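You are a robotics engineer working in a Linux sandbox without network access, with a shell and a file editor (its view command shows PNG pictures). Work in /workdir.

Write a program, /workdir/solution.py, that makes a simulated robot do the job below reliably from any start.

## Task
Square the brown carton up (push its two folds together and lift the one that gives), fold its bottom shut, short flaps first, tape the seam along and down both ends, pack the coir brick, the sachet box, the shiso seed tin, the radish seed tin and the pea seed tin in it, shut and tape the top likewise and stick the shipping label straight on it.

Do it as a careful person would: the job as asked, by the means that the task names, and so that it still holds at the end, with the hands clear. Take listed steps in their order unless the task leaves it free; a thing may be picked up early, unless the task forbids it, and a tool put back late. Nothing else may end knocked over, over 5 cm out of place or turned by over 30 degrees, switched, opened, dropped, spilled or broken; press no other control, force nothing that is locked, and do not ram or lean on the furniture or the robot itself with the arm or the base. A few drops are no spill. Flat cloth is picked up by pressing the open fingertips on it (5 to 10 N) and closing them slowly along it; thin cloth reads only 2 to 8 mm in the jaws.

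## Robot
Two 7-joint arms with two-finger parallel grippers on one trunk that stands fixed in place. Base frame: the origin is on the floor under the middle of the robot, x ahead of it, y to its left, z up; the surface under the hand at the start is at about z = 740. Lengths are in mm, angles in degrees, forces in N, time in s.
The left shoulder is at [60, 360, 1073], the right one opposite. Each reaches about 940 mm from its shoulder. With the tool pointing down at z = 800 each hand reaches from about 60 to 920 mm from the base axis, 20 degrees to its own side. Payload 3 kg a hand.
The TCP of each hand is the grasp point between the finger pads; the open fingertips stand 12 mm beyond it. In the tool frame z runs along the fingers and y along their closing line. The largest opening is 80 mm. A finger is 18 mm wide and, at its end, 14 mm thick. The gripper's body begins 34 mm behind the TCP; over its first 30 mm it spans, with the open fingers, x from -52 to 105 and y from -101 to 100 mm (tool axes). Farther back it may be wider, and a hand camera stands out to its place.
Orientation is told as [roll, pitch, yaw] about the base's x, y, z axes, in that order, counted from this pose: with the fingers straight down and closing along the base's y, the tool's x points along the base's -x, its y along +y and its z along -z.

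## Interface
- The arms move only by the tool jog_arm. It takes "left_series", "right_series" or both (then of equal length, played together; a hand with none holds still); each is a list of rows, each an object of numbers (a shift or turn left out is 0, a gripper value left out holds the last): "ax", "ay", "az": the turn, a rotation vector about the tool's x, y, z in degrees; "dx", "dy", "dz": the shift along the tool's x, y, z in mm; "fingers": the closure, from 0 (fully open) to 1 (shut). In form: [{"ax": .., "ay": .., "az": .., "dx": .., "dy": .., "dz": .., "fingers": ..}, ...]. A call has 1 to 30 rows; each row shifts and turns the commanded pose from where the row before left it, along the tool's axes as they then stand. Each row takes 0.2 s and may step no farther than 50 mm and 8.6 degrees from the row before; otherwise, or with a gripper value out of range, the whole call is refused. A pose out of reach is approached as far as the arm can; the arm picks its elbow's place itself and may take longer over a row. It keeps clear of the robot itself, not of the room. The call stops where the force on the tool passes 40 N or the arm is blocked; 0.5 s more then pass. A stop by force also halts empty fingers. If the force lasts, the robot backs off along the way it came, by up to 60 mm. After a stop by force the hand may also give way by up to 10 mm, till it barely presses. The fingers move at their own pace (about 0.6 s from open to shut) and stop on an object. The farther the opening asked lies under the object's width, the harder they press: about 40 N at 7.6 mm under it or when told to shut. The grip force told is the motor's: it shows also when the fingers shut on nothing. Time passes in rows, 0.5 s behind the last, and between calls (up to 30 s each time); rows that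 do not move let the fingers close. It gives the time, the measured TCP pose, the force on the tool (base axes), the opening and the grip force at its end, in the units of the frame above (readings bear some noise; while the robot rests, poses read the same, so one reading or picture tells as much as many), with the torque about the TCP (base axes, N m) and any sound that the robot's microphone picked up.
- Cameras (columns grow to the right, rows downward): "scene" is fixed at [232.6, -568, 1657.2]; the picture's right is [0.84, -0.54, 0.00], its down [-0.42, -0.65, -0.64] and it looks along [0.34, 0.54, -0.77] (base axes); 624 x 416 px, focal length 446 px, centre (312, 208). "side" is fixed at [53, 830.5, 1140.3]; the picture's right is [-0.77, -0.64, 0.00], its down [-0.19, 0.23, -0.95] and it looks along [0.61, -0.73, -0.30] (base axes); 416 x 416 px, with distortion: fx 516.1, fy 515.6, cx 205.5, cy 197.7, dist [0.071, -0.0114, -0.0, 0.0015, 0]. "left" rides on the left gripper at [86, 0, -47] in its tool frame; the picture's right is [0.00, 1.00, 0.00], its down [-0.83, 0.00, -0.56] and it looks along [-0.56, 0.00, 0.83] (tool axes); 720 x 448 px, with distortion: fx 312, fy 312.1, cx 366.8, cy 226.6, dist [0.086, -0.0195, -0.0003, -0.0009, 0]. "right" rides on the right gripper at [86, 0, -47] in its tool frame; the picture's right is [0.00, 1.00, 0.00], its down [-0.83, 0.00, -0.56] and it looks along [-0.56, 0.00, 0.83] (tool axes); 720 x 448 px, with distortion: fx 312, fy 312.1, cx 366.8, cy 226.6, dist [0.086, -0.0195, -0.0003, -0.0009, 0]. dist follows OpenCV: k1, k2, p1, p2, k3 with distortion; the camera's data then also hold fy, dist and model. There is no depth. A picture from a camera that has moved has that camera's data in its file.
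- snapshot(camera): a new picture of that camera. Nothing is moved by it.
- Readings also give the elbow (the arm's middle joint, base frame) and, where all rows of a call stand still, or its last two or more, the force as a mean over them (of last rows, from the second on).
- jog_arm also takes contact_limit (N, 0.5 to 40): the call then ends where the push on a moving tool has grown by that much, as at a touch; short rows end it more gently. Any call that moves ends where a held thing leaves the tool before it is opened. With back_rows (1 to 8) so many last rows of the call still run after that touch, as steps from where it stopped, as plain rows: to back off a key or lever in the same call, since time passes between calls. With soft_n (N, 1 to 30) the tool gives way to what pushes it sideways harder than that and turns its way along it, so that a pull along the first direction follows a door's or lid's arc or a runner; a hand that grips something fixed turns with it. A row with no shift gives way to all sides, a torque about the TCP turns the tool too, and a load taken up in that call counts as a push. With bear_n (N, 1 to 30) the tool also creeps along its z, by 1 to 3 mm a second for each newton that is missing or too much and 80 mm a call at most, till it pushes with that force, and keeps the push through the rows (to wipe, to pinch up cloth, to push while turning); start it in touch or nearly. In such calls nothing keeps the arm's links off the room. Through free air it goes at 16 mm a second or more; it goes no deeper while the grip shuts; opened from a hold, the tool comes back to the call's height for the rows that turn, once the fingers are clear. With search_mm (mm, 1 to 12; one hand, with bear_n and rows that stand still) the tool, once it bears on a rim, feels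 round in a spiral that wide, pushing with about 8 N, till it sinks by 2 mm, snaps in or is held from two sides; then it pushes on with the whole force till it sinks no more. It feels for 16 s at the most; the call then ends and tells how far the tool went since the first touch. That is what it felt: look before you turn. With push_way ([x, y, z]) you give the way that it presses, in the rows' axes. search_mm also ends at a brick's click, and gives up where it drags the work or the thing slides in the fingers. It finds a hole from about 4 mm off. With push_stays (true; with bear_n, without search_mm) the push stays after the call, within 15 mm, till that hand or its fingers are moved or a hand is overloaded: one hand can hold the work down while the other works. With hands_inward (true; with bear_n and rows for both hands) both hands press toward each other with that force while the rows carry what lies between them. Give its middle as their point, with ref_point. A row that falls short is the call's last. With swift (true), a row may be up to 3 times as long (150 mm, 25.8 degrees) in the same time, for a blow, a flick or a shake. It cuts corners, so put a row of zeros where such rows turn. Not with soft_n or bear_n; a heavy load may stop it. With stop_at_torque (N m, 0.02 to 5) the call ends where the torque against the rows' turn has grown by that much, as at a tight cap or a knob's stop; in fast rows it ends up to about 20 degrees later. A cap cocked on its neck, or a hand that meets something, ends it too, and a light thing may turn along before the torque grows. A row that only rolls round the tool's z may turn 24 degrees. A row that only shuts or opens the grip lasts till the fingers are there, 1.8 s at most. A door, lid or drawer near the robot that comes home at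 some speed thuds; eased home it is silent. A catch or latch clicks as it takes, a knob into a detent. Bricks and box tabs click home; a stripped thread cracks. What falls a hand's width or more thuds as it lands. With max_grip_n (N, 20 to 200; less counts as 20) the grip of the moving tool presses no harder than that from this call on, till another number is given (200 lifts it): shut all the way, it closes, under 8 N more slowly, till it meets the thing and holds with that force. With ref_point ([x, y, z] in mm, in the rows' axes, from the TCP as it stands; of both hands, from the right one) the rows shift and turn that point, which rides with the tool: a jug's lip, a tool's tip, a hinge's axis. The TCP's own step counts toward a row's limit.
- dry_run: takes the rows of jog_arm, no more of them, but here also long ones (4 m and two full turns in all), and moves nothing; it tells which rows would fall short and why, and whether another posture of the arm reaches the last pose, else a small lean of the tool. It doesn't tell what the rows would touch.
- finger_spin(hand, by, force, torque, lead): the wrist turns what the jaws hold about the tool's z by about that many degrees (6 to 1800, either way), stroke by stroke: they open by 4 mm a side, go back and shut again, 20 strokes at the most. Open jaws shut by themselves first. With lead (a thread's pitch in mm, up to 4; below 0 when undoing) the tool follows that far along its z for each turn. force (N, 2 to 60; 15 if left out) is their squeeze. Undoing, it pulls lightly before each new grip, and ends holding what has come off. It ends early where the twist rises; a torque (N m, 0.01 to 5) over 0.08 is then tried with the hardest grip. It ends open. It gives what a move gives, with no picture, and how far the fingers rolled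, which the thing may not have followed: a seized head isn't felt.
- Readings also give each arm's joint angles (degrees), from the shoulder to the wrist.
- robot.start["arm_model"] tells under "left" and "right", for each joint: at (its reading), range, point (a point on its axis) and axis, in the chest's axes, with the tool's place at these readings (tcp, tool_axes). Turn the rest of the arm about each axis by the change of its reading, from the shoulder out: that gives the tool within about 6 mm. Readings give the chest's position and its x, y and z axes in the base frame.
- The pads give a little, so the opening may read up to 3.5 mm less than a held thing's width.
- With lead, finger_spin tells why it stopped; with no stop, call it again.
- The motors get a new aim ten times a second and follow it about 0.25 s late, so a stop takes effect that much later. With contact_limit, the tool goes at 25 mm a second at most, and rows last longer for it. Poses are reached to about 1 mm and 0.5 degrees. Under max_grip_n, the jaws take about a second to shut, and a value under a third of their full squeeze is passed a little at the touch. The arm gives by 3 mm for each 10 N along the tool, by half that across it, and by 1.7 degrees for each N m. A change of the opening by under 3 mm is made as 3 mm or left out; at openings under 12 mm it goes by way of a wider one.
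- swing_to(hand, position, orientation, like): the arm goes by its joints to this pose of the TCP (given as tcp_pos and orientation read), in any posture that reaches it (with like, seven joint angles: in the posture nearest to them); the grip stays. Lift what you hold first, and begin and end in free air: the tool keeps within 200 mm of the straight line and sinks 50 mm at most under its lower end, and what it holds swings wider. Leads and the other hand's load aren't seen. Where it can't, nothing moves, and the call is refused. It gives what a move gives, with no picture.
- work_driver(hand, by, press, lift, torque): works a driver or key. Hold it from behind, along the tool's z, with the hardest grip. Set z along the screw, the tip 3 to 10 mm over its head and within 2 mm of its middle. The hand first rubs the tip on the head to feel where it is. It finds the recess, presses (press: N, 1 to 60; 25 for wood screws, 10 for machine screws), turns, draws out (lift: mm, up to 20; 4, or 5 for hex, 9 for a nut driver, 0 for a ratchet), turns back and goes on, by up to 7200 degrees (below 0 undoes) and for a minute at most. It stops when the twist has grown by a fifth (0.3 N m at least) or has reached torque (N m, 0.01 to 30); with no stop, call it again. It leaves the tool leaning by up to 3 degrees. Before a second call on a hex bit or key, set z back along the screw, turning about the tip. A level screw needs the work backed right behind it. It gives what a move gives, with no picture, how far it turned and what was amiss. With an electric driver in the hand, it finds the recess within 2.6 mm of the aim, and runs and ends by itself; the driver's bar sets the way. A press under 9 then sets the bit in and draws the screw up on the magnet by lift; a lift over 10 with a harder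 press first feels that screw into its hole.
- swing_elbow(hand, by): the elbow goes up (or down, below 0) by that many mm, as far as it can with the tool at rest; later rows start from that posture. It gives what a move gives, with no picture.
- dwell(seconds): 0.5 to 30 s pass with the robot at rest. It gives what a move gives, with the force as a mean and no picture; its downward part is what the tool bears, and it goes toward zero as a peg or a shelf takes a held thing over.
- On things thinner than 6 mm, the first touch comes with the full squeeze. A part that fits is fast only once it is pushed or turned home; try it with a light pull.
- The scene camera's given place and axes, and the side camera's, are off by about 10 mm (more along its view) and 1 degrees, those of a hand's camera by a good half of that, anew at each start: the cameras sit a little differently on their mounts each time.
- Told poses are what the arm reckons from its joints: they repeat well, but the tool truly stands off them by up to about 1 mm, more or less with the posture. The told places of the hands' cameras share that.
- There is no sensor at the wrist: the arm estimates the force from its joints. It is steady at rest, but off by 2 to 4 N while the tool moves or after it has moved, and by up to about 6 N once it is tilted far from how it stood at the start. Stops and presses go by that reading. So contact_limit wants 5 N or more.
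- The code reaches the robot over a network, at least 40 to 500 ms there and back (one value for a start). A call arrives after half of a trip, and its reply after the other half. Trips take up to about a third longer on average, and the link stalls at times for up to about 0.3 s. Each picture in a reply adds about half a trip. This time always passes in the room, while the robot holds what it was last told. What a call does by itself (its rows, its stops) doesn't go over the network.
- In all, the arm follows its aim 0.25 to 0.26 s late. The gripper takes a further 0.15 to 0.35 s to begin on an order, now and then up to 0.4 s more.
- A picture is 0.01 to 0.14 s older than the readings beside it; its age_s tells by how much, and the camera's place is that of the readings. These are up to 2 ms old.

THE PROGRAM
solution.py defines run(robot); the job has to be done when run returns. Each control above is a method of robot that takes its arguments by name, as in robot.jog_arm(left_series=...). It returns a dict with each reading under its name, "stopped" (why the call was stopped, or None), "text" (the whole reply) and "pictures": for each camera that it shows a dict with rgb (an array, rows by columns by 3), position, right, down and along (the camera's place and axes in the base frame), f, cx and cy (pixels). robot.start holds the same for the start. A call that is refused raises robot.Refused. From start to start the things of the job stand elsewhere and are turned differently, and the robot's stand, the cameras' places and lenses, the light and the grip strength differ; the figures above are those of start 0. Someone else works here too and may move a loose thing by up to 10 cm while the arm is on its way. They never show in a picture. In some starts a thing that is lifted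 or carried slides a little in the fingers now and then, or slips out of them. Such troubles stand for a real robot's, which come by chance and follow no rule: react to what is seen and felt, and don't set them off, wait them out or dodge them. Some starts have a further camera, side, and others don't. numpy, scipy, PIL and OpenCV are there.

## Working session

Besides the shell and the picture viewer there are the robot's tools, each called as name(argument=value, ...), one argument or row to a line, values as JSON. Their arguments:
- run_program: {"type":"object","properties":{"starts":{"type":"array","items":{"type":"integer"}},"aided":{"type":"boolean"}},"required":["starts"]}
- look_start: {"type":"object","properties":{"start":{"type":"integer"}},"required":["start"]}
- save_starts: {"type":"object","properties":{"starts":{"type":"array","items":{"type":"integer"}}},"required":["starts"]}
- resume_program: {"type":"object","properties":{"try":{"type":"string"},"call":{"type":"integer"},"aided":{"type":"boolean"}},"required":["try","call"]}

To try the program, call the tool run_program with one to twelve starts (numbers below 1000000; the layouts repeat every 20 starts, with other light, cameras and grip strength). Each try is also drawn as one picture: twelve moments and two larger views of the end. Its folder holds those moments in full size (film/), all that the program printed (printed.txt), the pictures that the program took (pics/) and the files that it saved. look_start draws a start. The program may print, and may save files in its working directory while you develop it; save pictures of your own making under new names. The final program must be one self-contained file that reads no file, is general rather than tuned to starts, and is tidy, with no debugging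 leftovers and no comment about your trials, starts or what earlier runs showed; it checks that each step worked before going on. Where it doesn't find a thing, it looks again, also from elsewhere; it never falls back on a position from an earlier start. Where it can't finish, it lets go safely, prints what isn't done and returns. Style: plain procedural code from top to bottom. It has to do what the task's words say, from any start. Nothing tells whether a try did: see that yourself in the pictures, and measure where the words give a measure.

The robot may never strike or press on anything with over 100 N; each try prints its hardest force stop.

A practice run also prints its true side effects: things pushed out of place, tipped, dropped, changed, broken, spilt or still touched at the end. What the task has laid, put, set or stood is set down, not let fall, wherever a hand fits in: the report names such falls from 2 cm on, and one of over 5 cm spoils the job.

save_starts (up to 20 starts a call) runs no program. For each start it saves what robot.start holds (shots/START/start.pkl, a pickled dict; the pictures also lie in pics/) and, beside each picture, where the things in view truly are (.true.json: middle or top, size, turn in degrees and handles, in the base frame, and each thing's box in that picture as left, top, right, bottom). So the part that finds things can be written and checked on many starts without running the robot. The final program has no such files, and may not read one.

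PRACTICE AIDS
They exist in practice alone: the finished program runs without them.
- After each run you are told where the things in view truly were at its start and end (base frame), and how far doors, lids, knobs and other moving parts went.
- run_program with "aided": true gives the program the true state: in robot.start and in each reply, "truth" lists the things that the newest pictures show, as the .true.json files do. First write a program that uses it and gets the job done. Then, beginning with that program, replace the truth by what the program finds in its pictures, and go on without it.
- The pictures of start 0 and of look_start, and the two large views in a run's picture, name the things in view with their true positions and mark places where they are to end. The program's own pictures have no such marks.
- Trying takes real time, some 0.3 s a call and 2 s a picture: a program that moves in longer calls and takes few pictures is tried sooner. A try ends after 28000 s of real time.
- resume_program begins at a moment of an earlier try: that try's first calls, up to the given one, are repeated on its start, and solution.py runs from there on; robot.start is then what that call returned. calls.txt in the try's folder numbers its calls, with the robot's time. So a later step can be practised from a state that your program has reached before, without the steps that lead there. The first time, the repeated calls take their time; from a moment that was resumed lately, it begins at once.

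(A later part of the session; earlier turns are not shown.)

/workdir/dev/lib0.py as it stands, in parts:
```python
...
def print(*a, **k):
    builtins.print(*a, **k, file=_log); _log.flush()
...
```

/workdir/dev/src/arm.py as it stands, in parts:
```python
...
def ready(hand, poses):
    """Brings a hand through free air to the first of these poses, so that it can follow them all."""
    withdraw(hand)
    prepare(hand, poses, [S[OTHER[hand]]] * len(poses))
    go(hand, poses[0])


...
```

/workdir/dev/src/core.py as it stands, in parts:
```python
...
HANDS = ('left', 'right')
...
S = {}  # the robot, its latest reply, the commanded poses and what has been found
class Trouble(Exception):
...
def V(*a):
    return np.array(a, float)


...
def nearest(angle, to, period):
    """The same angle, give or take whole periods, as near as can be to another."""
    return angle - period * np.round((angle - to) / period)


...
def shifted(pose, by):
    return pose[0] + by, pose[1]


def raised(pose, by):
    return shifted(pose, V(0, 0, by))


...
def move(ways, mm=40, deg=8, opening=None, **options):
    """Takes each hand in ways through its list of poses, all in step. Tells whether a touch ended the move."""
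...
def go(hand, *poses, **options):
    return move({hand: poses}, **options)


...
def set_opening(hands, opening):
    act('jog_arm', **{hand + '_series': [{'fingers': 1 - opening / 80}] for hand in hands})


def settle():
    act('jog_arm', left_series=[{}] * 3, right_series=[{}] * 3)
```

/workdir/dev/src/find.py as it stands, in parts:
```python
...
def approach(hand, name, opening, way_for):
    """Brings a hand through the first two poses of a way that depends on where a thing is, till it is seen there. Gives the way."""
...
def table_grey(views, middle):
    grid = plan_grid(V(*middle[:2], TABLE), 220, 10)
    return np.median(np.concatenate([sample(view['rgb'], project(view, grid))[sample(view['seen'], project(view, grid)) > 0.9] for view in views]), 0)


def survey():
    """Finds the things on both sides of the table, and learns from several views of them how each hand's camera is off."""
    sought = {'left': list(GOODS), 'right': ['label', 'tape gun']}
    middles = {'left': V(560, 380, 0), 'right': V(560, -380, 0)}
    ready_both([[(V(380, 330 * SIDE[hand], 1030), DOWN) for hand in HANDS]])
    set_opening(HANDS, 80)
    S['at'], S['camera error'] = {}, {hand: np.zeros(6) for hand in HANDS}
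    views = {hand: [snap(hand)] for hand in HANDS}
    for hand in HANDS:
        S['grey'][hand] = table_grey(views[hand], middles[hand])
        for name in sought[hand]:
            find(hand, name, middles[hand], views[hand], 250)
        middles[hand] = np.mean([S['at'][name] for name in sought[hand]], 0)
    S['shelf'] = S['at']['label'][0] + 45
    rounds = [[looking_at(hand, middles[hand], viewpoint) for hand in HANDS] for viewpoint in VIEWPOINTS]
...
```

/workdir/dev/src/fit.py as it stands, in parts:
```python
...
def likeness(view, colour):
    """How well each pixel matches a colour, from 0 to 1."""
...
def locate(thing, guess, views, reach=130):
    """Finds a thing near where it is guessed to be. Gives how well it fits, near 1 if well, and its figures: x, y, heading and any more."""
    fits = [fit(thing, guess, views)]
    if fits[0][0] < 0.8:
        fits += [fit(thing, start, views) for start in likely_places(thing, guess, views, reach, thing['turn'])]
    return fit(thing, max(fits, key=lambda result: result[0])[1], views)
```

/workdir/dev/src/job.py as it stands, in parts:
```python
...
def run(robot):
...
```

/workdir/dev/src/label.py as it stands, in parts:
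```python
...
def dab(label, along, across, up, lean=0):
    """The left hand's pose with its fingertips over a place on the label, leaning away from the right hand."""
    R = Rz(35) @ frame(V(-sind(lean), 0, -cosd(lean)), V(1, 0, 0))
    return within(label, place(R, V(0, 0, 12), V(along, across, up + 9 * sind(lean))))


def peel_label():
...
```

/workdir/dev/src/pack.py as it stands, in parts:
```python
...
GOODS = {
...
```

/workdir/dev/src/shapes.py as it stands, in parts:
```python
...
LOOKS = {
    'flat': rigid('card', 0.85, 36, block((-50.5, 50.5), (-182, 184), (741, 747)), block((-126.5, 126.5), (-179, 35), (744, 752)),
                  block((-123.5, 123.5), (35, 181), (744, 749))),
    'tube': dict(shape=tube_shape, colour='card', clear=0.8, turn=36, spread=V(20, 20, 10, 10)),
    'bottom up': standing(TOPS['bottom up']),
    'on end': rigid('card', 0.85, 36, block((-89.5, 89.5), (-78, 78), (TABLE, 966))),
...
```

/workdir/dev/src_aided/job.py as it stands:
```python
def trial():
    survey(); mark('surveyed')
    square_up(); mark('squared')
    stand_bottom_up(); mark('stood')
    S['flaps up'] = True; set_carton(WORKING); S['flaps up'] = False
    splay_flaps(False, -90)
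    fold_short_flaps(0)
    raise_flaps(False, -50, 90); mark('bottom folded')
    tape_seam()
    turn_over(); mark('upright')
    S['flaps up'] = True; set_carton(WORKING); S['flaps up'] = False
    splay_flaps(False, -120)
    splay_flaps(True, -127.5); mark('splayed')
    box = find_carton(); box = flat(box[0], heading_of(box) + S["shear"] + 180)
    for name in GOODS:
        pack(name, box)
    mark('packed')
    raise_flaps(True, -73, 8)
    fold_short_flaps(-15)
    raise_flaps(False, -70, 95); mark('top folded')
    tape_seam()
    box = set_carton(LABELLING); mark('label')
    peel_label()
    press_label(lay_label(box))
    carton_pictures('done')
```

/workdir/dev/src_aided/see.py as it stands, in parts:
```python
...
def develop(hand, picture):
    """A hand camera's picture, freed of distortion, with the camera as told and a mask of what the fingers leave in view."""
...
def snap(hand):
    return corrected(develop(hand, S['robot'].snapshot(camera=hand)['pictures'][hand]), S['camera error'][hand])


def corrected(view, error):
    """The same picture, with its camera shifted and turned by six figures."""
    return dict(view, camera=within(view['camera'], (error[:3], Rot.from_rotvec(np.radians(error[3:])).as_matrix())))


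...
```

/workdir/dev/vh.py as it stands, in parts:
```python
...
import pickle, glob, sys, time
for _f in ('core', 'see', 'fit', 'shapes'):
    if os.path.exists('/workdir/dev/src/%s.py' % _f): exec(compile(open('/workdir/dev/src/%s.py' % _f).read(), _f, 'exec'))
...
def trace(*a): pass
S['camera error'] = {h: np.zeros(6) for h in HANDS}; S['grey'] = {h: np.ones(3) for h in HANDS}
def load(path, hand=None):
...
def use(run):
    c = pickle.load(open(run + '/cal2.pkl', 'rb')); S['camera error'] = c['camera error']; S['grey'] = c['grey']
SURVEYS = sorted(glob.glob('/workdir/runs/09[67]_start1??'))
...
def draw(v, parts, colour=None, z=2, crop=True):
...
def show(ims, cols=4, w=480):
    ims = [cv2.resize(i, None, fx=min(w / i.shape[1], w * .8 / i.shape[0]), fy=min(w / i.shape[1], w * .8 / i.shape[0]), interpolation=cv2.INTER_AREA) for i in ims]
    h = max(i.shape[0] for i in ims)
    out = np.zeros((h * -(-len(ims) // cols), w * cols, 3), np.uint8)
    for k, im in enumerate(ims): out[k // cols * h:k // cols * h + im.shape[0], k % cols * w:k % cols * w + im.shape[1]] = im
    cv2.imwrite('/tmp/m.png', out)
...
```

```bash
           (spot + V(46, 0, 850), 0, 176), (spot + V(46, 0, 837), 0, 180), (spot + V(46, 0, 825), 0, 180)], tilt=-12)
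    S.update(centre=spot, heading=0)


def stands_at(heading):
    find_carton()
    return np.linalg.norm(S['centre'] - S['spot']) < 13 and abs(S['heading'] - heading) < 4


def swivel(heading, by_ends=False):
    """Slides the carton to the work spot and round to a heading, between the sides of both hands' fingers.

    Held by its ends, it goes round the other way."""
    find_carton()
    gap, extra = (HALF_LENGTH - HALF_WIDTH - 2, 90) if by_ends else (-2, 0)
    tilt, depth = (55, 14) if S['flaps'][:2].min() < 20 else (78, 28)
    height = V(0, 0, S['top'] - depth)
    first, last = (S['centre'] + height, S['heading'] - extra, 0, gap), (S['spot'] + height, heading + extra, 0, gap)
    way = clamp_way([first, last], tilt)
    before = [clear_of(first, 110, 42, tilt - 8), clear_of(first, 0, 17, tilt), clear_of(first, 0, 0, tilt)]
    after = [clear_of(last, 0, 17, tilt), clear_of(last, 110, 42, tilt - 8)]
    ready_both(before + way[::3] + after)
    make_sure_of_carton()
    both(before[1:2], opening=56 if by_ends else 80, mm=20)
    both(before[2:], mm=4)
    both(way, mm=15, deg=5)
    both(after[:1], mm=5)
    both(after[1:])
    S.update(centre=S['spot'], heading=heading)


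def set_carton(heading):
    achieve(lambda: stands_at(heading), lambda: swivel(heading))


def turn_carton_round():
    """Turns the shut carton end for end."""
    set_carton(WORKING + 90)
    achieve(lambda: stands_at(WORKING), lambda: swivel(WORKING, by_ends=S['heading'] > 0))
E
sed -i 's/achieve(lambda: stands_at(0), lambda: swivel(0))/set_carton(0)/' carry.py
cat > flaps.py <<'E'


# ---------------------------------------------------------------- flaps

LONG, SHORT = slice(0, 2), slice(2, 4)  # a flap's angle is 0 where it stands straight up and 90 where it is shut


def flaps(pair):
    find_carton()
    return S['flaps'][pair]


def on_flaps(pair, angle, reach, lean, face=1, off=(0, 0)):
    """Both hands' poses with a fingertip on each flap of a pair, reach mm from its hinge, or off that outward and upward.

    The fingers are on the flaps' outer faces, or with face -1 on their inner ones. The hands lean and their cameras face outward."""
    poses, up = [], V(0, 0, 1)
    for side in (1, -1):
        out = side * (V(-1, 0, 0) if pair is SHORT else V(0, 1, 0))
        hinge = (112 * out + (S['top'] - 5.75) * up if pair is SHORT else 77 * out + (S['top'] - 1.75) * up) + off[0] * out + off[1] * up
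        R = frame(-out * sind(lean) - up * cosd(lean), out)
        along, normal = up * cosd(angle) - out * sind(angle), face * (out * cosd(angle) + up * sind(angle))
        if face == 1 and angle < -lean:
            pose = place(R, V(-10.75, 0, reach - 63), hinge + 75 * along)
        else:
            pose = place(R, V(0, 0, 12), hinge + reach * along + (1.75 + 9 * abs(R[:, 0] @ normal)) * normal)
        poses.append(within(flat(S['centre'], S['heading']), pose))
    return poses


def work_flaps(before, stroke, after):
    ready_both(before + stroke[::3] + after)
    make_sure_of_carton()
    both(before[1:], opening=0, mm=15)
    both(stroke, mm=8)
    act('dwell', seconds=3)
    both(after, mm=15)


def splay_flaps(pair, to):
    """Bends two flaps outward from inside. They spring back by two fifths of the way."""
    work_flaps([on_flaps(pair, 0, reach, 12, -1, (-8, 0)) for reach in (105, 60)],
               [on_flaps(pair, angle, 60, np.interp(angle, [-40, 0], [0, 12]), -1) for angle in np.arange(0, to - 1, -7.5)],
               [on_flaps(pair, to * share, 60, 0, -1) for share in (0.85, 0.7, 0.5)] + [on_flaps(pair, -60, 60, 0, -1, (10, 80))])
    S['flaps'][pair] = 0.56 * to


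def raise_flaps(pair, to):
    """Bends two splayed flaps up and inward."""
    start, lean = min(flaps(pair).min() - 2, -30), 30 * (pair is LONG)
    stroke = [on_flaps(pair, angle, np.interp(angle, [-75, -30, 30, 90], [50, 60, 60, 42]), np.interp(angle, [-50, 60], [0, lean]))
              for angle in np.arange(to, start, -7.5)[::-1]]
    work_flaps([on_flaps(pair, start, 50, 0, 1, off) for off in ((20, 70), (14, 0))], stroke,
               [on_flaps(pair, to * share, 55, lean * 5 / 6) for share in (0.75, 0.4)] + [on_flaps(pair, to * 0.3, 60, lean * 2 / 3, 1, (25, 90))])
    S['flaps'][pair] = 0.65 * to - 17


def fold_short_flaps():
    """Folds the short flaps far into the carton, so that they spring back no farther than level."""
    start = min(flaps(SHORT).min(), 0)
    stroke = [on_flaps(SHORT, angle, np.interp(angle, [30, 90, 150], [60, 44, 35]), 14) for angle in np.arange(155, start - 1, -7.75)[::-1]]
    work_flaps([on_flaps(SHORT, start, 60, 14, 1, off) for off in ((12, 50), (12, 0))], stroke,
               stroke[-2:-12:-3] + [on_flaps(SHORT, 70, 50, 14, 1, (10, 90))])
    S['flaps'][SHORT] = 88


def fold_shut():
    """Folds the short flaps in, then the long ones over them."""
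    achieve(lambda: flaps(SHORT).min() > 55, fold_short_flaps)
    achieve(lambda: flaps(LONG).min() > 28, lambda: raise_flaps(LONG, 90 if S['form'] == 'bottom up' else 95))


def fold_bottom():
    set_carton(WORKING)
    achieve(lambda: flaps(LONG).max() < -35, lambda: splay_flaps(LONG, -90))
    fold_shut()


def open_top():
    set_carton(WORKING)
    achieve(lambda: flaps(LONG).max() < -55, lambda: splay_flaps(LONG, -120))
    achieve(lambda: flaps(SHORT).max() < -58, lambda: splay_flaps(SHORT, -127.5))


def fold_top():
    achieve(lambda: flaps(SHORT).min() > -30, lambda: raise_flaps(SHORT, 8))
    fold_shut()
E
cat > tape.py <<'E'


# ---------------------------------------------------------------- taping

# The gun's axes: x from the handle to the head, z up as it lies on the table.
ROLL, ROLLER = V(36, 9.5, 0), V(141, -50, 0)
TAIL = (V(-128, -18, 2), Ry(20) @ DOWN)
GRIP = (V(-44, -18, 3), Ry(-30) @ Rz(180) @ DOWN)
ON_ITS_HEAD = np.column_stack([V(0, 0, -1), V(1, 0, 0), V(0, -1, 0)])


def on_gun(figures, grip):
    return within(lying_at(figures, GUN_MIDDLE), grip)


def gun_at(box, x, z, lean):
    """The right hand's pose with the gun's roller over the carton's middle line and the handle leaning outward."""
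    G = Ry(lean) @ ON_ITS_HEAD
    return within(box, within((V(x, 0, z) - G @ ROLLER, G), GRIP))


def clear_of_feeder(gun, margin):
    """The nearest place for the gun at which the hand that takes it keeps off the label and its feeder."""
    for step in range(13):
        moved = gun + V(-3 * step, 4 * step, np.clip(-gun[2], -2 * step, 2 * step))
        x, y = on_gun(moved, flat(V(-44, -120, 0), 0))[0][:2] - S['at']['label'][:2] + V(margin, -margin)
        if y > 68 or x < -62 or (y > 50 and x < -38):
            break
    return moved


def drag_gun(to):
    """Slides the gun over the table by the end of its handle."""
    last = on_gun(to, TAIL)
    way = approach('right', 'tape gun', 44, lambda gun: [raised(on_gun(gun, TAIL), up) for up in (250, 170, 50, 0)] + [last, raised(last, 100)])
    go('right', way[2])
    go('right', way[3], mm=10)
    set_opening(['right'], 0)
    go('right', last, mm=8, deg=3)
    set_opening(['right'], 44)
    go('right', raised(last, 50), raised(last, 170))
    was = S['at']['tape gun']
    find('right', 'tape gun', to, [snap('right')])
    S['gun shifted by'] = S['gun shifted by'] + S['at']['tape gun'] - was


def gun_is_free():
    return np.array_equal(clear_of_feeder(S['at']['tape gun'], -1), S['at']['tape gun'])


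def return_gun():
    achieve(lambda: np.linalg.norm(S['gun shifted by'][:2]) < 30, lambda: drag_gun(S['at']['tape gun'] - S['gun shifted by']))


def feel_for(pose_at, toward):
    """Closes the gap between the roller and the carton till the gun pushes on it, and by 3 mm more. Gives the gap reached."""
    for i, gap in enumerate(np.arange(9, -13, -1.5)):
        go('right', *[pose_at(gap)] * 4, mm=5)
        if i == 1:
            free = force('right')
        if i > 1 and (free - force('right')) @ toward > 2.5:
            go('right', pose_at(gap - 3), mm=2)
            settle()
            return gap - 3
    raise Trouble('the roller touched nothing')


def roll_tape(box):
    """Rolls tape on to the end wall, from below up to its edge, and on along the seam past its middle."""
    top, wall = S['top'], HALF_LENGTH + 12
    go('right', gun_at(box, 140, top - 30, 48), mm=10)
    x = wall + feel_for(lambda gap: gun_at(box, wall + gap, top - 30, 48), box[1] @ V(-1, 0, 0))
    go('right', gun_at(box, x, top - 56, 48), mm=5)
    go('right', gun_at(box, x, top - 2, 48), mm=5)
    go('right', gun_at(box, x + 13, top + 5, 48), gun_at(box, wall, top + 28, 34), gun_at(box, 105, top + 28, 20), mm=10, deg=4)
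    z = top + 12 + feel_for(lambda gap: gun_at(box, 105, top + 12 + gap, 20), V(0, 0, -1))
    go('right', gun_at(box, 110, z, 20), gun_at(box, -10, z, 20), mm=6)
    go('right', gun_at(box, -5, top + 40, 20), gun_at(box, 100, top + 60, 30), mm=15, deg=4)


def tape_half():
    """Holds the flaps shut with the left hand and tapes the half of the seam that lies to the right, and its end wall."""
    achieve(gun_is_free, lambda: drag_gun(clear_of_feeder(S['at']['tape gun'], 3)))
    set_carton(WORKING)
    box, top = find_carton(), S['top']
    hold = within(box, place(Ry(-10) @ DOWN, V(9, 0, 12), V(-50, 0, top)))
    ready('left', [raised(hold, 120), raised(hold, -8)])
    make_sure_of_carton()
    go('left', raised(hold, 80), raised(hold, 20), opening=80, mm=8)
    go('left', raised(hold, -7.5), opening=64, mm=4)
    S['flaps'][LONG] = 90

    def way_for(gun):
        pick = on_gun(gun, GRIP)
        return [raised(pick, 250), raised(pick, 110), pick, raised(pick, 100), (V(box[0][0] + 50, gun[1] - 60, 1030), Rz(-90) @ GRIP[1]),
                gun_at(box, 170, top + 10, 48), gun_at(box, 130, top - 56, 48), gun_at(box, 130, top, 48), gun_at(box, 105, top + 12, 20),
                gun_at(box, -10, top + 12, 20)]

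    S['load']['right'] = [GRIP[1].T @ (at - GRIP[0]) for at in (V(36, 10, 0), V(115, -35, 0))]
    pick, *to_carton = approach('right', 'tape gun', 44, way_for)[2:6]
    if not gun_is_free():
        raise Trouble('the gun lies too near the feeder')
    take('right', pick, 22)
    follow('right', to_carton)
    roll_tape(box)
    put_back('right')
    go('left', raised(hold, 30), mm=8)
    go('left', raised(hold, 120))


def taped_share(line, views):
    """The share of a line on the carton, given in its axes, that shows redder than the card to either side."""
    points = S['centre'] + (line[:, None] + np.outer((-44, -34, -17, -8, 44, 34, 17, 8), (0, 1, 0))) @ Rz(S['heading']).T
    colours = np.log(np.maximum([sample(cv2.GaussianBlur(view['rgb'], (0, 0), 0.8), project(view, points)) for view in views], 1))
    redness = (colours[..., 0] - colours[..., 1]).reshape(len(views), -1, 2, 2).mean(3)
    return ((redness[..., 1] - redness[..., 0]).max(0) > 0.04).mean()


def half_is_taped():
    return (flaps(LONG).min() > 60 and taped_share(block(range(0, 101, 10), (0,), (S['top'],)), S['views']) > 0.9
            and taped_share(block((HALF_LENGTH,), (0,), S['top'] - V(10, 20, 30, 40)), S['views'][1:]) > 0.7)


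def tape_seam():
    achieve(half_is_taped, tape_half)
    turn_carton_round()
    achieve(half_is_taped, tape_half)
E
cat > hold.py <<'E'


# ---------------------------------------------------------------- taking, putting back and trying again

def holds(hand, size):
    return abs(width(hand) - size) < 5


def take(hand, pick, size):
    """Lowers an open hand round a thing of this size, grips it and lifts it a little."""
    go(hand, raised(pick, 45))
    go(hand, pick, mm=7)
    set_opening([hand], 0)
    settle()
    S['way back'][hand] = [pick]
    if not holds(hand, size):
        raise Trouble('the %s hand missed its grip' % hand)
    go(hand, raised(pick, 20), mm=8)


def follow(hand, way):
    """Carries a thing through these poses, and notes them as the way back."""
    for pose in way:
        go(hand, pose, mm=28, deg=6)
        S['way back'][hand].append(pose)


def put_back(hand):
    """Takes a thing back along the way it came, lowers it till it rests, and lets go."""
    pick, *way = S['way back'][hand]
    go(hand, *way[::-1], raised(pick, 18), mm=30, deg=6)
    go(hand, pick, mm=3, contact_limit=12)
    set_opening([hand], min(width(hand) + 22, 80))
    S['way back'][hand], S['load'][hand] = [], []
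    go(hand, raised(pick, 45), raised(pick, 200))


def let_go():
    """Sets down what the hands carry and draws them back."""
    for hand in HANDS:
        S[hand] = pose_of(hand)
    if S['carrying']:
        S['carrying'] = False
        both([[raised(S[hand], -150) for hand in HANDS]], mm=4, contact_limit=10)
    loaded = [hand for hand in HANDS if S['way back'][hand] and width(hand) > 10]
    backs = {hand: S[hand] if hand in loaded else shifted(S[hand], -35 * S[hand][1][:, 2]) for hand in HANDS}
    move({hand: [back, raised(back, np.clip(1000 - back[0][2], 0, 60 if hand in loaded else 200))] for hand, back in backs.items()}, mm=12)
    for hand in loaded:
        put_back(hand)
    S.update({'way back': {hand: [] for hand in HANDS}, 'load': {hand: [] for hand in HANDS}})


def achieve(done, action):
    """Repeats an action, letting go after any trouble, till the look at its result is satisfied."""
    trouble = Trouble('it did not work out in four tries')
    for attempt in range(5):
        try:
            if done():
                return
            if attempt < 4:
                action()
        except Trouble as latest:
            trouble = latest
            try:
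                let_go()
            except Trouble:
                pass
    raise Failure(trouble)
E
python3 - <<'E'
s = open('core.py').read()
s = s.replace('''    """A step did not work out."""
''', '''    """A try did not work out."""


class Failure(Exception):
    """A step did not work out in several tries."""
''')
open('core.py', 'w').write(s)
E
cat > pack.py <<'E'


# ---------------------------------------------------------------- packing

# Each good's width and height; its middle's place in the carton as it is let go; how far it leans then, so that the gripper
# passes over the end wall; how far the gripper is pitched, so that its camera passes over the long wall; how deep it is held.
GOODS = {
    'coir brick': (52, 34, V(22.5, 26, 775), 18, 22, 12),
    'sachet box': (48, 30, V(-26, 33.5, 780.5), 10.5, 16, 8),
    'shiso seed tin': (54, 40, V(-19, -49, 778), 14, 22, 12),
    'radish seed tin': (54, 40, V(0, 43, 801), 0, 15, 17),
    'pea seed tin': (54, 40, V(0, -15, 804), 0, 15, 17),
}


def shows_in_carton(name, view):
    """Whether a picture shows a patch of a good's colour inside the carton."""
    grid = plan_grid(V(0, 0, 785), 100, 2)[:, 15:-15] @ Rz(S['heading']).T + S['centre']
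    return 4 * (sample(likeness(view, LOOKS[name]['colour']) * view['seen'], project(view, grid)) > 0.5).sum() > 400


def pack(name):
    """Takes a good with the left hand and sets it down in its place in the carton."""
    size, height, slot, lean, pitch, bite = GOODS[name]
    box = flat(find_carton()[0], S['heading'] - S['skew'] + 180)
    facing = -90 if slot[1] > 0 or not lean else 90
    grip = place(Ry(pitch) @ DOWN, V(0, 0, 12), V(0, 0, height / 2 - bite))
    drop = within(box, within((slot, Ry(-np.sign(slot[0]) * lean) @ Rz(facing)), grip))
    over = shifted(drop, box[1] @ V(0, -8 * np.sign(slot[1]) * bool(lean), 150))
    yaw = nearest(heading_of(box) + facing, 0, 360)

    def way_for(good):
        heading = np.clip(yaw, -80, 80) if 'tin' in name else nearest(good[2] + 90, yaw / 2, 180)
        pick = within(flat(V(*good[:2], ground(*good[:2]) + height / 2), heading), grip)
        return [raised(pick, 170), raised(pick, 110), pick, raised(pick, 150), over, drop]

    pick, *to_carton = approach('left', name, size + 18, way_for)[2:5]
    make_sure_of_carton()
    take('left', pick, size)
    follow('left', to_carton)
    go('left', raised(over, -100), mm=20)
    go('left', raised(drop, 38), drop, mm=4, contact_limit=7)
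    settle()
    if S['left'][0][2] > drop[0][2] + 15:
        raise Trouble('something is in the way of the %s' % name)
    set_opening(['left'], size + 5)
    S['way back']['left'] = []
    settle()
    go('left', shifted(drop, box[1] @ V(-np.sign(slot[0]) * 30 * sind(lean), 0, 30)), mm=8)
    go('left', over)
    if shows_in_carton(name, snap('left')):
        S['packed'].append(name)


def pack_goods():
    for name in GOODS:
        achieve(lambda: name in S['packed'], lambda: pack(name))
E
cat > label.py <<'E'


# ---------------------------------------------------------------- labelling

def pinch(label, along, up, back=0, slide=(0, 0, 0)):
    """The right hand's pose with its fingertips over and under a label's near end, which slopes up toward the hand.

    slide tells how the label has slid and turned in the fingers."""
    turn = Rz(-slide[2])
    hand = place(turn @ Rz(35) @ frame(V(1, 0, 0), V(0, 1, 0)), V(0, 0, 12 + back), V(41, 0, 0) - turn @ V(41 + slide[0], slide[1], 0))
    return within(label, within((V(along, 0, up), Ry(45)), hand))


def dab(label, along, across, up, lean=0):
    """The left hand's pose with its fingertips over a place on the label, leaning away from the right hand."""
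    R = Rz(35) @ frame(V(-sind(lean), 0, -cosd(lean)), V(1, 0, 0))
    return within(label, place(R, V(0, 0, 12), V(along, across, up + 9 * sind(lean))))


def peel_label():
    """Lifts the label's free end with one finger, pinches it and peels it off the feeder."""
    def way_for(figures):
        label = lying_at(figures, FEEDER_TOP)
        way = [pinch(label, *at) for at in ((-31, 150, 40), (-31, 120, 40), (-31, -1, 40), (-31, -1), (-29, 22), (-29, 70), (-29, 150))]
        return way + [shifted(way[-1], V(0, 400, 0))]

    withdraw(*HANDS)
    way = approach('right', 'label', 80, way_for)
    go('right', way[2], opening=34)
    go('right', way[3], mm=8)
    go('right', way[4], mm=3)
    set_opening(['right'], 0)
    settle()
    go('right', way[5], mm=5)
    go('right', way[6])


def slide_of_label(patch, along, up):
    """Sees with the left hand's camera how the label, pinched over this place, lies in the right hand."""
    at, axes = within(patch, flat(V(along, 0, up), 0))
    held = dict(LOOKS['label'], spread=V(8, 8, 10, 4), shape=lambda x, y, heading, slope: [laid([LABEL], 41 + x, y, heading)[0] @ (axes @ Ry(slope)).T + at])
    quality, figures = locate(held, V(0, 0, 0, 53), [snap('left')], 20)
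    if quality < 0.5:
        raise Trouble('the label is not in the fingers')
    return figures[:3]


def lay_label(patch):
    """Lays the label on the carton, pins it there with the left hand and draws the right hand's fingers off it."""
    arc = [(50 - 85 * cosd(slope), 85 * sind(slope)) for slope in (53, 46, 39, 32, 28)]
    first = pinch(patch, *arc[0])
    ready('right', [raised(first, 90)] + [pinch(patch, *at) for at in arc] + [pinch(patch, *arc[-1], 40)])
    go('right', raised(first, 30), mm=20)
    ready('left', [dab(patch, 95, 0, 150, 20), dab(patch, 34, 0, 0, 20)])
    slide = slide_of_label(patch, arc[0][0], arc[0][1] + 30)
    go('right', raised(pinch(patch, *arc[0], 0, slide), 10), mm=10, deg=4)
    go('right', *[pinch(patch, *at, 0, slide) for at in arc], mm=3)
    go('left', dab(patch, 80, 0, 110, 20), dab(patch, 40, 0, 25, 20), opening=0, mm=20)
    go('left', dab(patch, 36, 0, -3, 20), mm=3)
    set_opening(['right'], 14)
    go('right', pinch(patch, *arc[-1], 40, slide), mm=3)
    go('right', raised(S['right'], 100))
    withdraw('right')
    go('left', dab(patch, 36, 0, 15, 20), mm=8)


def label_patch():
    return within(find_carton(), flat(V(0, -34, S['top'] - 0.5), 0))


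def stick_label():
    """Takes the label to the carton and dabs it down all over with the left hand's fingertips."""
    set_carton(LABELLING)
    patch = label_patch()
    peel_label()
    lay_label(patch)
    for along in (36, 12, -12, -36):
        for across in (0, -24, 24):
            go('left', dab(patch, along, across, 6), mm=15)
            go('left', *[dab(patch, along, across, -2.5)] * 2, mm=2.2)
            go('left', dab(patch, along, across, 8), mm=8)
    go('left', dab(patch, 0, 0, 120))


def is_labelled():
    patch = label_patch()
    quality, figures = locate(rigid('white', 0.95, 24, LABEL + V(0, 0, S['top'])), V(*patch[0][:2], S['heading']), S['views'], 40)
    return quality > FITS and abs(figures[2] - S['heading']) < 5
E
cat > job.py <<'E'


# ---------------------------------------------------------------- the job

def make_up_carton():
    achieve(lambda: 'spot' in S, survey)
    achieve(lambda: has_form('tube'), square_up)
    achieve(lambda: has_form('bottom up'), stand_bottom_up)


def turn_carton_over():
    achieve(lambda: has_form('on end'), stand_on_end)
    achieve(lambda: has_form('upright'), stand_upright)
    open_top()


def label_carton():
    achieve(is_labelled, stick_label)


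STEPS = [('squaring the carton', make_up_carton), ('folding its bottom', fold_bottom), ('taping its bottom', tape_seam),
         ('turning it over', turn_carton_over), ('packing the goods', pack_goods), ('folding its top', fold_top), ('taping its top', tape_seam),
         ('sticking the label on', label_carton), ('putting the gun back', return_gun)]


def begin(robot):
    S.clear()
    S.update(robot=robot, reply=robot.start, model=robot.start['arm_model'], chest=V(*robot.start['chest position']), shelf=515, grey={},
             form='flat', centre=V(520, 0, 0), heading=10, skew=0, flaps=np.zeros(4), carrying=False, packed=[])
    S.update({'seen at': None, 'gun shifted by': np.zeros(3), 'way back': {hand: [] for hand in HANDS}, 'load': {hand: [] for hand in HANDS}})
    for hand in HANDS:
        S[hand] = pose_of(hand)


def run(robot):
    begin(robot)
    for number, (_, step) in enumerate(STEPS):
        try:
            step()
        except (Trouble, Failure) as reason:
            print('Stopped, because %s. Not done: %s.' % (reason, ', '.join(what for what, _ in STEPS[number:])))
            return
    print('The carton is packed, taped and labelled.')
E
cat > dbg.py <<'E'


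# ---------------------------------------------------------------- dev only
import pickle, builtins, time as _time, traceback
np.set_printoptions(precision=1, suppress=True, linewidth=220)
_log = open('log.txt', 'w')
TR, SEEN, NCALL, DEPTH = {}, set(), [0], [0]
def trace(*a):
    builtins.print(' ' * DEPTH[0] + '#%d' % NCALL[0], *a, file=_log); _log.flush()
def note(r):
    for t in r.get('truth') or []:
        o = TR.get(t['name']); TR[t['name']] = t; SEEN.add(t['name'])
        if o and 'centre' in t and not t['name'].startswith('brown carton ') and np.linalg.norm(V(*t['centre']) - o['centre']) > 12:
            d = min(np.linalg.norm(S[h][0] - c) for h in HANDS for c in (t['centre'], o['centre']))
            if d > (260 if 'carton' in t['name'] or 'gun' in t['name'] else 100) or 'board' in t['name']: trace('MOVED', t['name'], o['centre'], o.get('yaw'), '->', t['centre'], t.get('yaw'), t.get('tilt'))
class Spy:
    def __init__(self, robot):
        self.robot, self.Refused = robot, robot.Refused
        self.start = dict(robot.start); self.start.setdefault('arm_model', pickle.load(open('/workdir/shots/0/start.pkl', 'rb'))['arm_model'])
    def __getattr__(self, control):
        def call(**arguments):
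            try: r = getattr(self.robot, control)(**arguments)
            except self.Refused as e:
                trace('refused', control, str(e)[:100]); raise
            NCALL[0] += 1; note(r)
            if control == 'snapshot':
                p = dict(r['pictures'][arguments['camera']]); p['truth'] = r.get('truth'); p['all'] = dict(TR)
                p['reply'] = {k: v for k, v in S['reply'].items() if k not in ('pictures', 'truth', 'text')}
                p['S'] = {k: v for k, v in S.items() if k not in ('robot', 'reply', 'views', 'seen at', 'model')}
                stack = [f.name for f in traceback.extract_stack() if f.name not in ('<listcomp>', '<dictcomp>', 'wrapper', 'call', 'snap')]
                pickle.dump(p, open('p%04d%s_%s.pkl' % (NCALL[0], arguments['camera'][0], stack[-1]), 'wb'))
            else:
                SEEN.clear()
                ex = [l[:160] for l in r['text'].split('\n') if l and not l.startswith(('left_', 'right_', 'clock', 'chest', 'left joints', 'right joints'))]
                ex = [l for l in ex if not l.startswith('heard') or set(l[7:].split(', ')) - {'rip', 'snap'}]
                if ex: trace(ex)
            return r
        return call
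def state():
    pickle.dump(({k: v for k, v in S.items() if k not in ('robot', 'reply', 'views', 'seen at')}, TR), open('state%d.pkl' % NCALL[0], 'wb'))
def restore(run, n):
    s, tr = pickle.load(open('/workdir/runs/%s/state%d.pkl' % (run, n), 'rb'))
    S.update(s); TR.update(tr); NCALL[0] = n
def true_carton():
    c = TR.get('brown carton')
    fl = ' '.join('%s%s=%.0f' % (n.split()[2][:2], n.split()[3][0].upper(), t['now']) for n, t in sorted(TR.items()) if n.endswith('flap') and abs(t['now']) > 1.5 and n in SEEN)
    return c and 'true %s %s/%s %s' % (c['centre'], c['yaw'], c['tilt'], fl)
def wrap(name, after=None, enter=False):
    f = globals()[name]
    def wrapper(*a, **k):
        if enter:
            trace(name, *[x for x in a if isinstance(x, (str, int, float, slice))], 't=%.0f' % S['reply']['clock']); state(); DEPTH[0] += 1
        n = NCALL[0]
        try: r = f(*a, **k)
        except Trouble as e:
            if not getattr(e, 'told', 0):
                e.told = 1; trace('TROUBLE', e, [(x.name, x.lineno) for x in traceback.extract_tb(e.__traceback__) if x.name != 'wrapper'][:4], 'L', S['left'][0], force('left'), 'R', S['right'][0], force('right'))
                for cam in ('scene',): S['robot'].snapshot(camera=cam)
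            raise
        finally: DEPTH[0] -= enter
        if after: after(r, n, *a, **k)
        return r
    globals()[name] = wrapper
for _n in 'survey lay_sheet_straight square_up stand_bottom_up stand_on_end stand_upright swivel splay_flaps raise_flaps fold_short_flaps drag_gun tape_half pack stick_label let_go'.split() + globals().get('MORE', []):
    wrap(_n, enter=True)
Q = [0]
def _q(r, n, *a, **k): Q[0] = r[0]
wrap('locate', _q)
wrap('locate_carton', lambda r, n, *a: r[0] < .75 and (r[2] == S['form'] and 0 or trace('low', r[2], '%.2f' % r[0])))
wrap('find_carton', lambda r, n, *a: n != NCALL[0] and trace('carton', S['form'], carton_guess(S['form']), true_carton()))
def _found(r, n, hand, name, *a):
    t = TR.get({'tape gun': 'red tape gun', 'label': 'shipping label'}.get(name, name)); f = S['at'][name]
    e = t and V(*(f[:2] - t['centre'][:2]), 0 if 'tin' in name else nearest(f[2] - t['yaw'] - 90 * (name == 'label'), 0, 180))
    trace('found', name, 'q %.2f' % Q[0], f, 'err', e)
wrap('find', _found)
wrap('fit_all', lambda r, n, things, *a: len(things) > 1 and trace('calibrated', r[1], '%.2f' % r[2]))
wrap('taped_share', lambda r, n, *a: r > 0 and r < 1 and trace('taped share %.2f' % r))
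wrap('feel_for', lambda r, n, *a: trace('felt', r, force('right'), 'FL', force('left')))
wrap('slide_of_label', lambda r, n, *a: trace('slide', r, 'q %.2f' % Q[0]))
wrap('is_labelled', lambda r, n: trace('labelled', r, 'q %.2f' % Q[0], TR.get('shipping label') and {k: TR['shipping label'][k] for k in ('centre', 'yaw', 'tilt')}))
def _packed(r, n, name, view):
    box = flat(S['centre'], S['heading'] - S['skew'] + 180)
    trace('in carton', r, [(m[:4], (box[1].T @ (V(*TR[m]['centre']) - box[0])).round().tolist(), TR[m]['tilt']) for m in GOODS if m in SEEN and TR[m]['centre'][1] < box[0][1] + 110])
wrap('shows_in_carton', _packed)
_postures = postures
def postures(hand, poses, others, q=None):
    r = _postures(hand, poses, others, q)
    if q is None and r[1].min(1).max() < 3: trace('tight', hand, '%.0f/%d' % (r[1].min(1).max(), r[1][r[1].min(1).argmax()].argmin()))
    return r
_run = run
def run(robot):
    spy = Spy(robot); t0 = _time.process_time()
    try:
        if 'trial' in globals():
            begin(spy); note(robot.start); trial()
        else: _run(spy)
    except Exception as e:
        trace('CRASH', ''.join(traceback.format_exc().splitlines(True)[-9:]))
    trace('END t=%.0f cpu %.0f' % (S['reply']['clock'], _time.process_time() - t0))
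E
cat > ../mk.sh <<'E'
#!/bin/bash
# mk.sh [final | trial.py]
cd /workdir/dev/src; f="core.py arm.py see.py fit.py shapes.py find.py hold.py square.py carry.py flaps.py tape.py pack.py label.py job.py"
if [ "$1" = final ]; then cat $f > /workdir/solution.py; else cat $f dbg.py $@ > /workdir/solution.py; fi
python3 -m py_compile /workdir/solution.py && echo ok; python3 -m pyflakes /workdir/solution.py 2>/dev/null | head
E
chmod +x ../mk.sh; ../mk.sh; grep -n "shear" ../src_aided/aid.py ../src_aided/job.py ../vh.py | cut -c1-250
```

```text
ok
../src_aided/aid.py:26:    S['shear'] = 0
../src_aided/aid.py:28:        S['centre'] = S['centre'] + Rz(h) @ V(o[0] - np.sign(o[0]) * 112, 0, 0); S['shear'] = np.degrees((o[0] - np.sign(o[0]) * 112) / 77 * side)
../src_aided/aid.py:29:    trace('carton', S['centre'], h, S['shear'])
../src_aided/job.py:14:    box = find_carton(); box = flat(box[0], heading_of(box) + S["shear"] + 180)
../vh.py:49:    p = V(*c['centre'][:2], 0); side = np.sign((Rz(h).T @ (p - st['centre']))[1]); ctr = p - Rz(h) @ V(0, side * 77, 0); shear = 0
../vh.py:53:            d = o[0] - np.sign(o[0]) * 112; ctr = ctr + Rz(h) @ V(d, 0, 0); shear = -np.degrees(d / 77 * side); break
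../vh.py:60:    return np.r_[ctr[:2], h, shear, fl]
```

```bash
cd /workdir/dev/src; python3 - <<'E'
s = open('hold.py').read()
old = s[s.index("    backs = {hand"):s.index("    for hand in loaded:")]
s = s.replace(old, '''    backs = {hand: raised(S[hand], 60) if hand in loaded else shifted(S[hand], -35 * S[hand][1][:, 2]) for hand in HANDS}
    move({hand: [back, raised(back, max(1000 - back[0][2], 0))] for hand, back in backs.items()}, mm=12)
''')
open('hold.py', 'w').write(s)
s = open('find.py').read()
s = s.replace('''            set_opening(HANDS, 80)
            S['views']''', '''            set_opening(['left'] if S['pinching'] else HANDS, 80)
            S['views']''')
open('find.py', 'w').write(s)
s = open('label.py').read()
s = s.replace("approach('right', 'label', 80, way_for)", "approach('right', 'label', None, way_for)")
s = s.replace('''    settle()
    go('right', way[5], mm=5)''', '''    S['pinching'] = True
    settle()
    go('right', way[5], mm=5)''')
s = s.replace('''    quality, figures = locate(held, V(0, 0, 0, 53), [snap('left')], 20)
    if quality < 0.5:
        raise Trouble('the label is not in the fingers')
    return figures[:3]
''', '''    for pose in (dab(patch, 95, 0, 150, 20), dab(patch, 130, 30, 170, 30)):
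        ready('left', [pose, dab(patch, 34, 0, 0, 20)])
        settle()
        quality, figures = locate(held, V(0, 0, 0, 53), [snap('left')], 20)
        if quality > 0.5:
            return figures[:3]
    S['pinching'] = False
    raise Trouble('the label is not in the fingers')
''')
s = s.replace('''    ready('left', [dab(patch, 95, 0, 150, 20), dab(patch, 34, 0, 0, 20)])
    slide''', '''    slide''')
s = s.replace('''    set_opening(['right'], 14)
''', '''    set_opening(['right'], 14)
    S['pinching'] = False
''')
s = s.replace('''    peel_label()
    lay_label''', '''    if not S['pinching']:
        peel_label()
    lay_label''')
open('label.py', 'w').write(s)
s = open('job.py').read()
s = s.replace("carrying=False,", "carrying=False, pinching=False,")
open('job.py', 'w').write(s)
s = open('../vh.py').read()
s = s.replace("('core', 'see', 'fit', 'shapes')", "('core', 'see', 'fit', 'shapes', 'find', 'tape', 'pack', 'label')").replace("S['camera error'] = {h: np.zeros(6) for h in HANDS};", "S['at'] = {}; S['camera error'] = {h: np.zeros(6) for h in HANDS};")
s += '''
def get(path):
    """A picture saved by the spy, with the state that the program then had."""
    p = pickle.load(open(path, 'rb')); S.update(p['S']); S['reply'] = p['reply']; hand = {'l': 'left', 'r': 'right'}[os.path.basename(path)[5]]
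    v = corrected(develop(hand, p), S['camera error'][hand]); v['all'] = p['all']; return v
'''
open('../vh.py', 'w').write(s)
E
../mk.sh; cd ..; cat > h4.py <<'E'
exec(open('/workdir/dev/vh.py').read())
from multiprocessing import Pool
def job(run):
    S['at'] = {}; S['camera error'] = {h: np.zeros(6) for h in HANDS}; out = []; t = time.time()
    A = pickle.load(open(run + '/sv5r.pkl', 'rb'))['all']
    for hand, names, mid in (('left', list(GOODS), V(560, 380, 0)), ('right', ['label', 'tape gun'], V(560, -380, 0))):
        v = [load('%s/sv0%s.pkl' % (run, hand[0]))]; S['grey'][hand] = table_grey(v, mid)
        for n in names:
            q, f = locate(LOOKS[n], mid, v, 250); tr = A[{'tape gun': 'red tape gun', 'label': 'shipping label'}.get(n, n)]
            e = np.linalg.norm(f[:2] - tr['centre'][:2]); out.append('%s %.2f/%.0f' % (n[:3], q, e) + ('!' if q < .6 or e > 20 else ''))
    use(run); vs = [load('%s/sv%dl.pkl' % (run, k)) for k in range(6)]
    mid = V(*np.mean([A[n]['centre'][:2] for n in GOODS], 0), 0); q, f = locate(LOOKS['picking board'], mid, vs); b = A['picking board']
    out.append('board %.2f %s' % (q, V(*(f[:2] - b['centre'][:2]), nearest(f[2] - b['yaw'], 0, 180))))
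    return run[-3:] + ' ' + ' '.join(out) + ' %.0fs' % (time.time() - t)
with Pool(2) as p: print('\n'.join(p.map(job, SURVEYS)))
E
python3 h4.py
```

```text
ok
100 coi 0.59/8! sac 1.05/7 shi 1.11/5 rad 1.11/7 pea 1.11/10 lab 0.34/267! tap 1.04/8 board 1.00 [0.3 1.6 0.7] 4s
101 coi 0.99/8 sac 1.05/7 shi 1.05/8 rad 1.11/9 pea 1.02/9 lab 0.56/12! tap 0.99/11 board 1.04 [-0.9 -1.4  0.4] 4s
102 coi 0.93/10 sac 0.85/9 shi 0.69/7 rad 0.83/7 pea 0.93/10 lab 0.64/295! tap 1.02/6 board 1.09 [-0.7  1.4  0.5] 2s
103 coi 1.01/8 sac 1.05/10 shi 1.07/8 rad 1.11/6 pea 1.07/7 lab 0.41/274! tap 1.03/8 board 1.13 [-0.9  0.8  0.2] 2s
104 coi 0.49/8! sac 1.00/9 shi 0.98/5 rad 1.06/6 pea 0.90/7 lab 1.01/8 tap 1.03/9 board 1.10 [ 1.   0.  -0.1] 2s
105 coi 0.83/4 sac 1.03/6 shi 0.97/8 rad 0.95/7 pea 0.95/6 lab 1.04/5 tap 0.97/3 board 0.65 [-48.8  15.    0.3] 4s
106 coi 1.00/6 sac 1.05/6 shi 1.06/10 rad 1.11/9 pea 0.77/44! lab 0.77/12 tap 0.82/15 board 0.94 [-0.5  1.7 -0.1] 2s
107 coi 0.79/80! sac 1.05/4 shi 1.06/4 rad 1.08/6 pea 1.09/8 lab 1.04/9 tap 1.03/8 board 1.12 [-0.5  0.8  0.1] 4s
108 coi 1.00/6 sac 1.03/7 shi 1.08/10 rad 1.11/9 pea 1.02/10 lab 0.53/231! tap 1.02/3 board 1.14 [-0.1  0.9 -0.5] 4s
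109 coi 0.74/7 sac 1.05/6 shi 1.06/11 rad 1.02/10 pea 0.97/10 lab 0.40/258! tap 0.91/8 board 1.09 [ 1.6 -0.7  0.3] 2s
110 coi 0.97/3 sac 1.05/6 shi 0.65/133! rad 1.11/6 pea 1.08/4 lab 0.82/6 tap 1.02/6 board 1.15 [0.5 0.5 0.1] 4s
111 coi 0.63/13 sac 0.76/18 shi 0.97/22! rad 0.79/16 pea 0.60/10 lab 0.51/265! tap 0.94/4 board 1.11 [ 0.2  0.2 -0.3] 4s
112 coi 0.53/15! sac 0.81/12 shi 1.11/11 rad 1.11/14 pea 1.11/18 lab 0.53/265! tap 0.96/3 board 1.00 [ 0.5 -0.6  0.4] 4s
113 coi 0.99/6 sac 1.05/6 shi 1.02/5 rad 1.07/5 pea 1.05/6 lab 1.05/7 tap 1.03/6 board 1.10 [ 0.  -0.1  0. ] 4s
114 coi 1.01/12 sac 1.05/9 shi 1.11/9 rad 1.11/10 pea 1.00/12 lab 0.79/12 tap 1.00/9 board 1.08 [-0.9 -1.   0.1] 2s
115 coi 0.82/11 sac 1.05/7 shi 1.06/5 rad 1.06/6 pea 1.06/7 lab 0.48/249! tap 1.04/1 board 1.09 [ 0.2 -0.4  0.1] 2s
116 coi 0.70/2 sac 1.05/3 shi 1.11/4 rad 1.11/4 pea 1.06/4 lab 0.50/215! tap 1.05/3 board 1.08 [-0.7 -0.3 -0.5] 4s
117 coi 0.47/1! sac 0.72/6 shi 1.04/7 rad 1.11/3 pea 1.08/3 lab 0.53/253! tap 0.99/2 board 1.11 [-0.3  0.3 -0.5] 2s
118 coi 1.03/6 sac 1.05/5 shi 1.02/4 rad 1.02/4 pea 0.93/5 lab 0.51/272! tap 0.99/1 board 1.04 [1.1 0.2 0.3] 1s
119 coi 0.49/10! sac 1.03/8 shi 1.11/6 rad 1.11/5 pea 1.02/7 lab 0.83/4 tap 0.95/2 board 1.05 [-0.5  0.2 -0.1] 4s
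```

```bash
cd /workdir/dev; cat > h5.py <<'E'
exec(open('/workdir/dev/vh.py').read())
ims = []
for k, hand, n, mid in ((7, 'left', 'coir brick', 380), (10, 'left', 'shiso seed tin', 380), (6, 'left', 'pea seed tin', 380), (17, 'left', 'coir brick', 380), (2, 'right', 'label', -380), (12, 'right', 'label', -380)):
    run = SURVEYS[k]; mid = V(560, mid, 0); v = [load('%s/sv0%s.pkl' % (run, hand[0]))]; S['grey'][hand] = table_grey(v, mid)
    q, f = locate(LOOKS[n], mid, v, 250); im = draw(v[0], LOOKS[n]['shape'](*f), LOOKS[n]['colour'], 1, False)
    l = (likeness(v[0], LOOKS[n]['colour']) * 255).astype(np.uint8); ims += [im[:360, 120:640], cv2.cvtColor(l, cv2.COLOR_GRAY2BGR)[:360, 120:640]]
show(ims, 4, 400)
E
python3 h5.py
```

```text
(no output)
```

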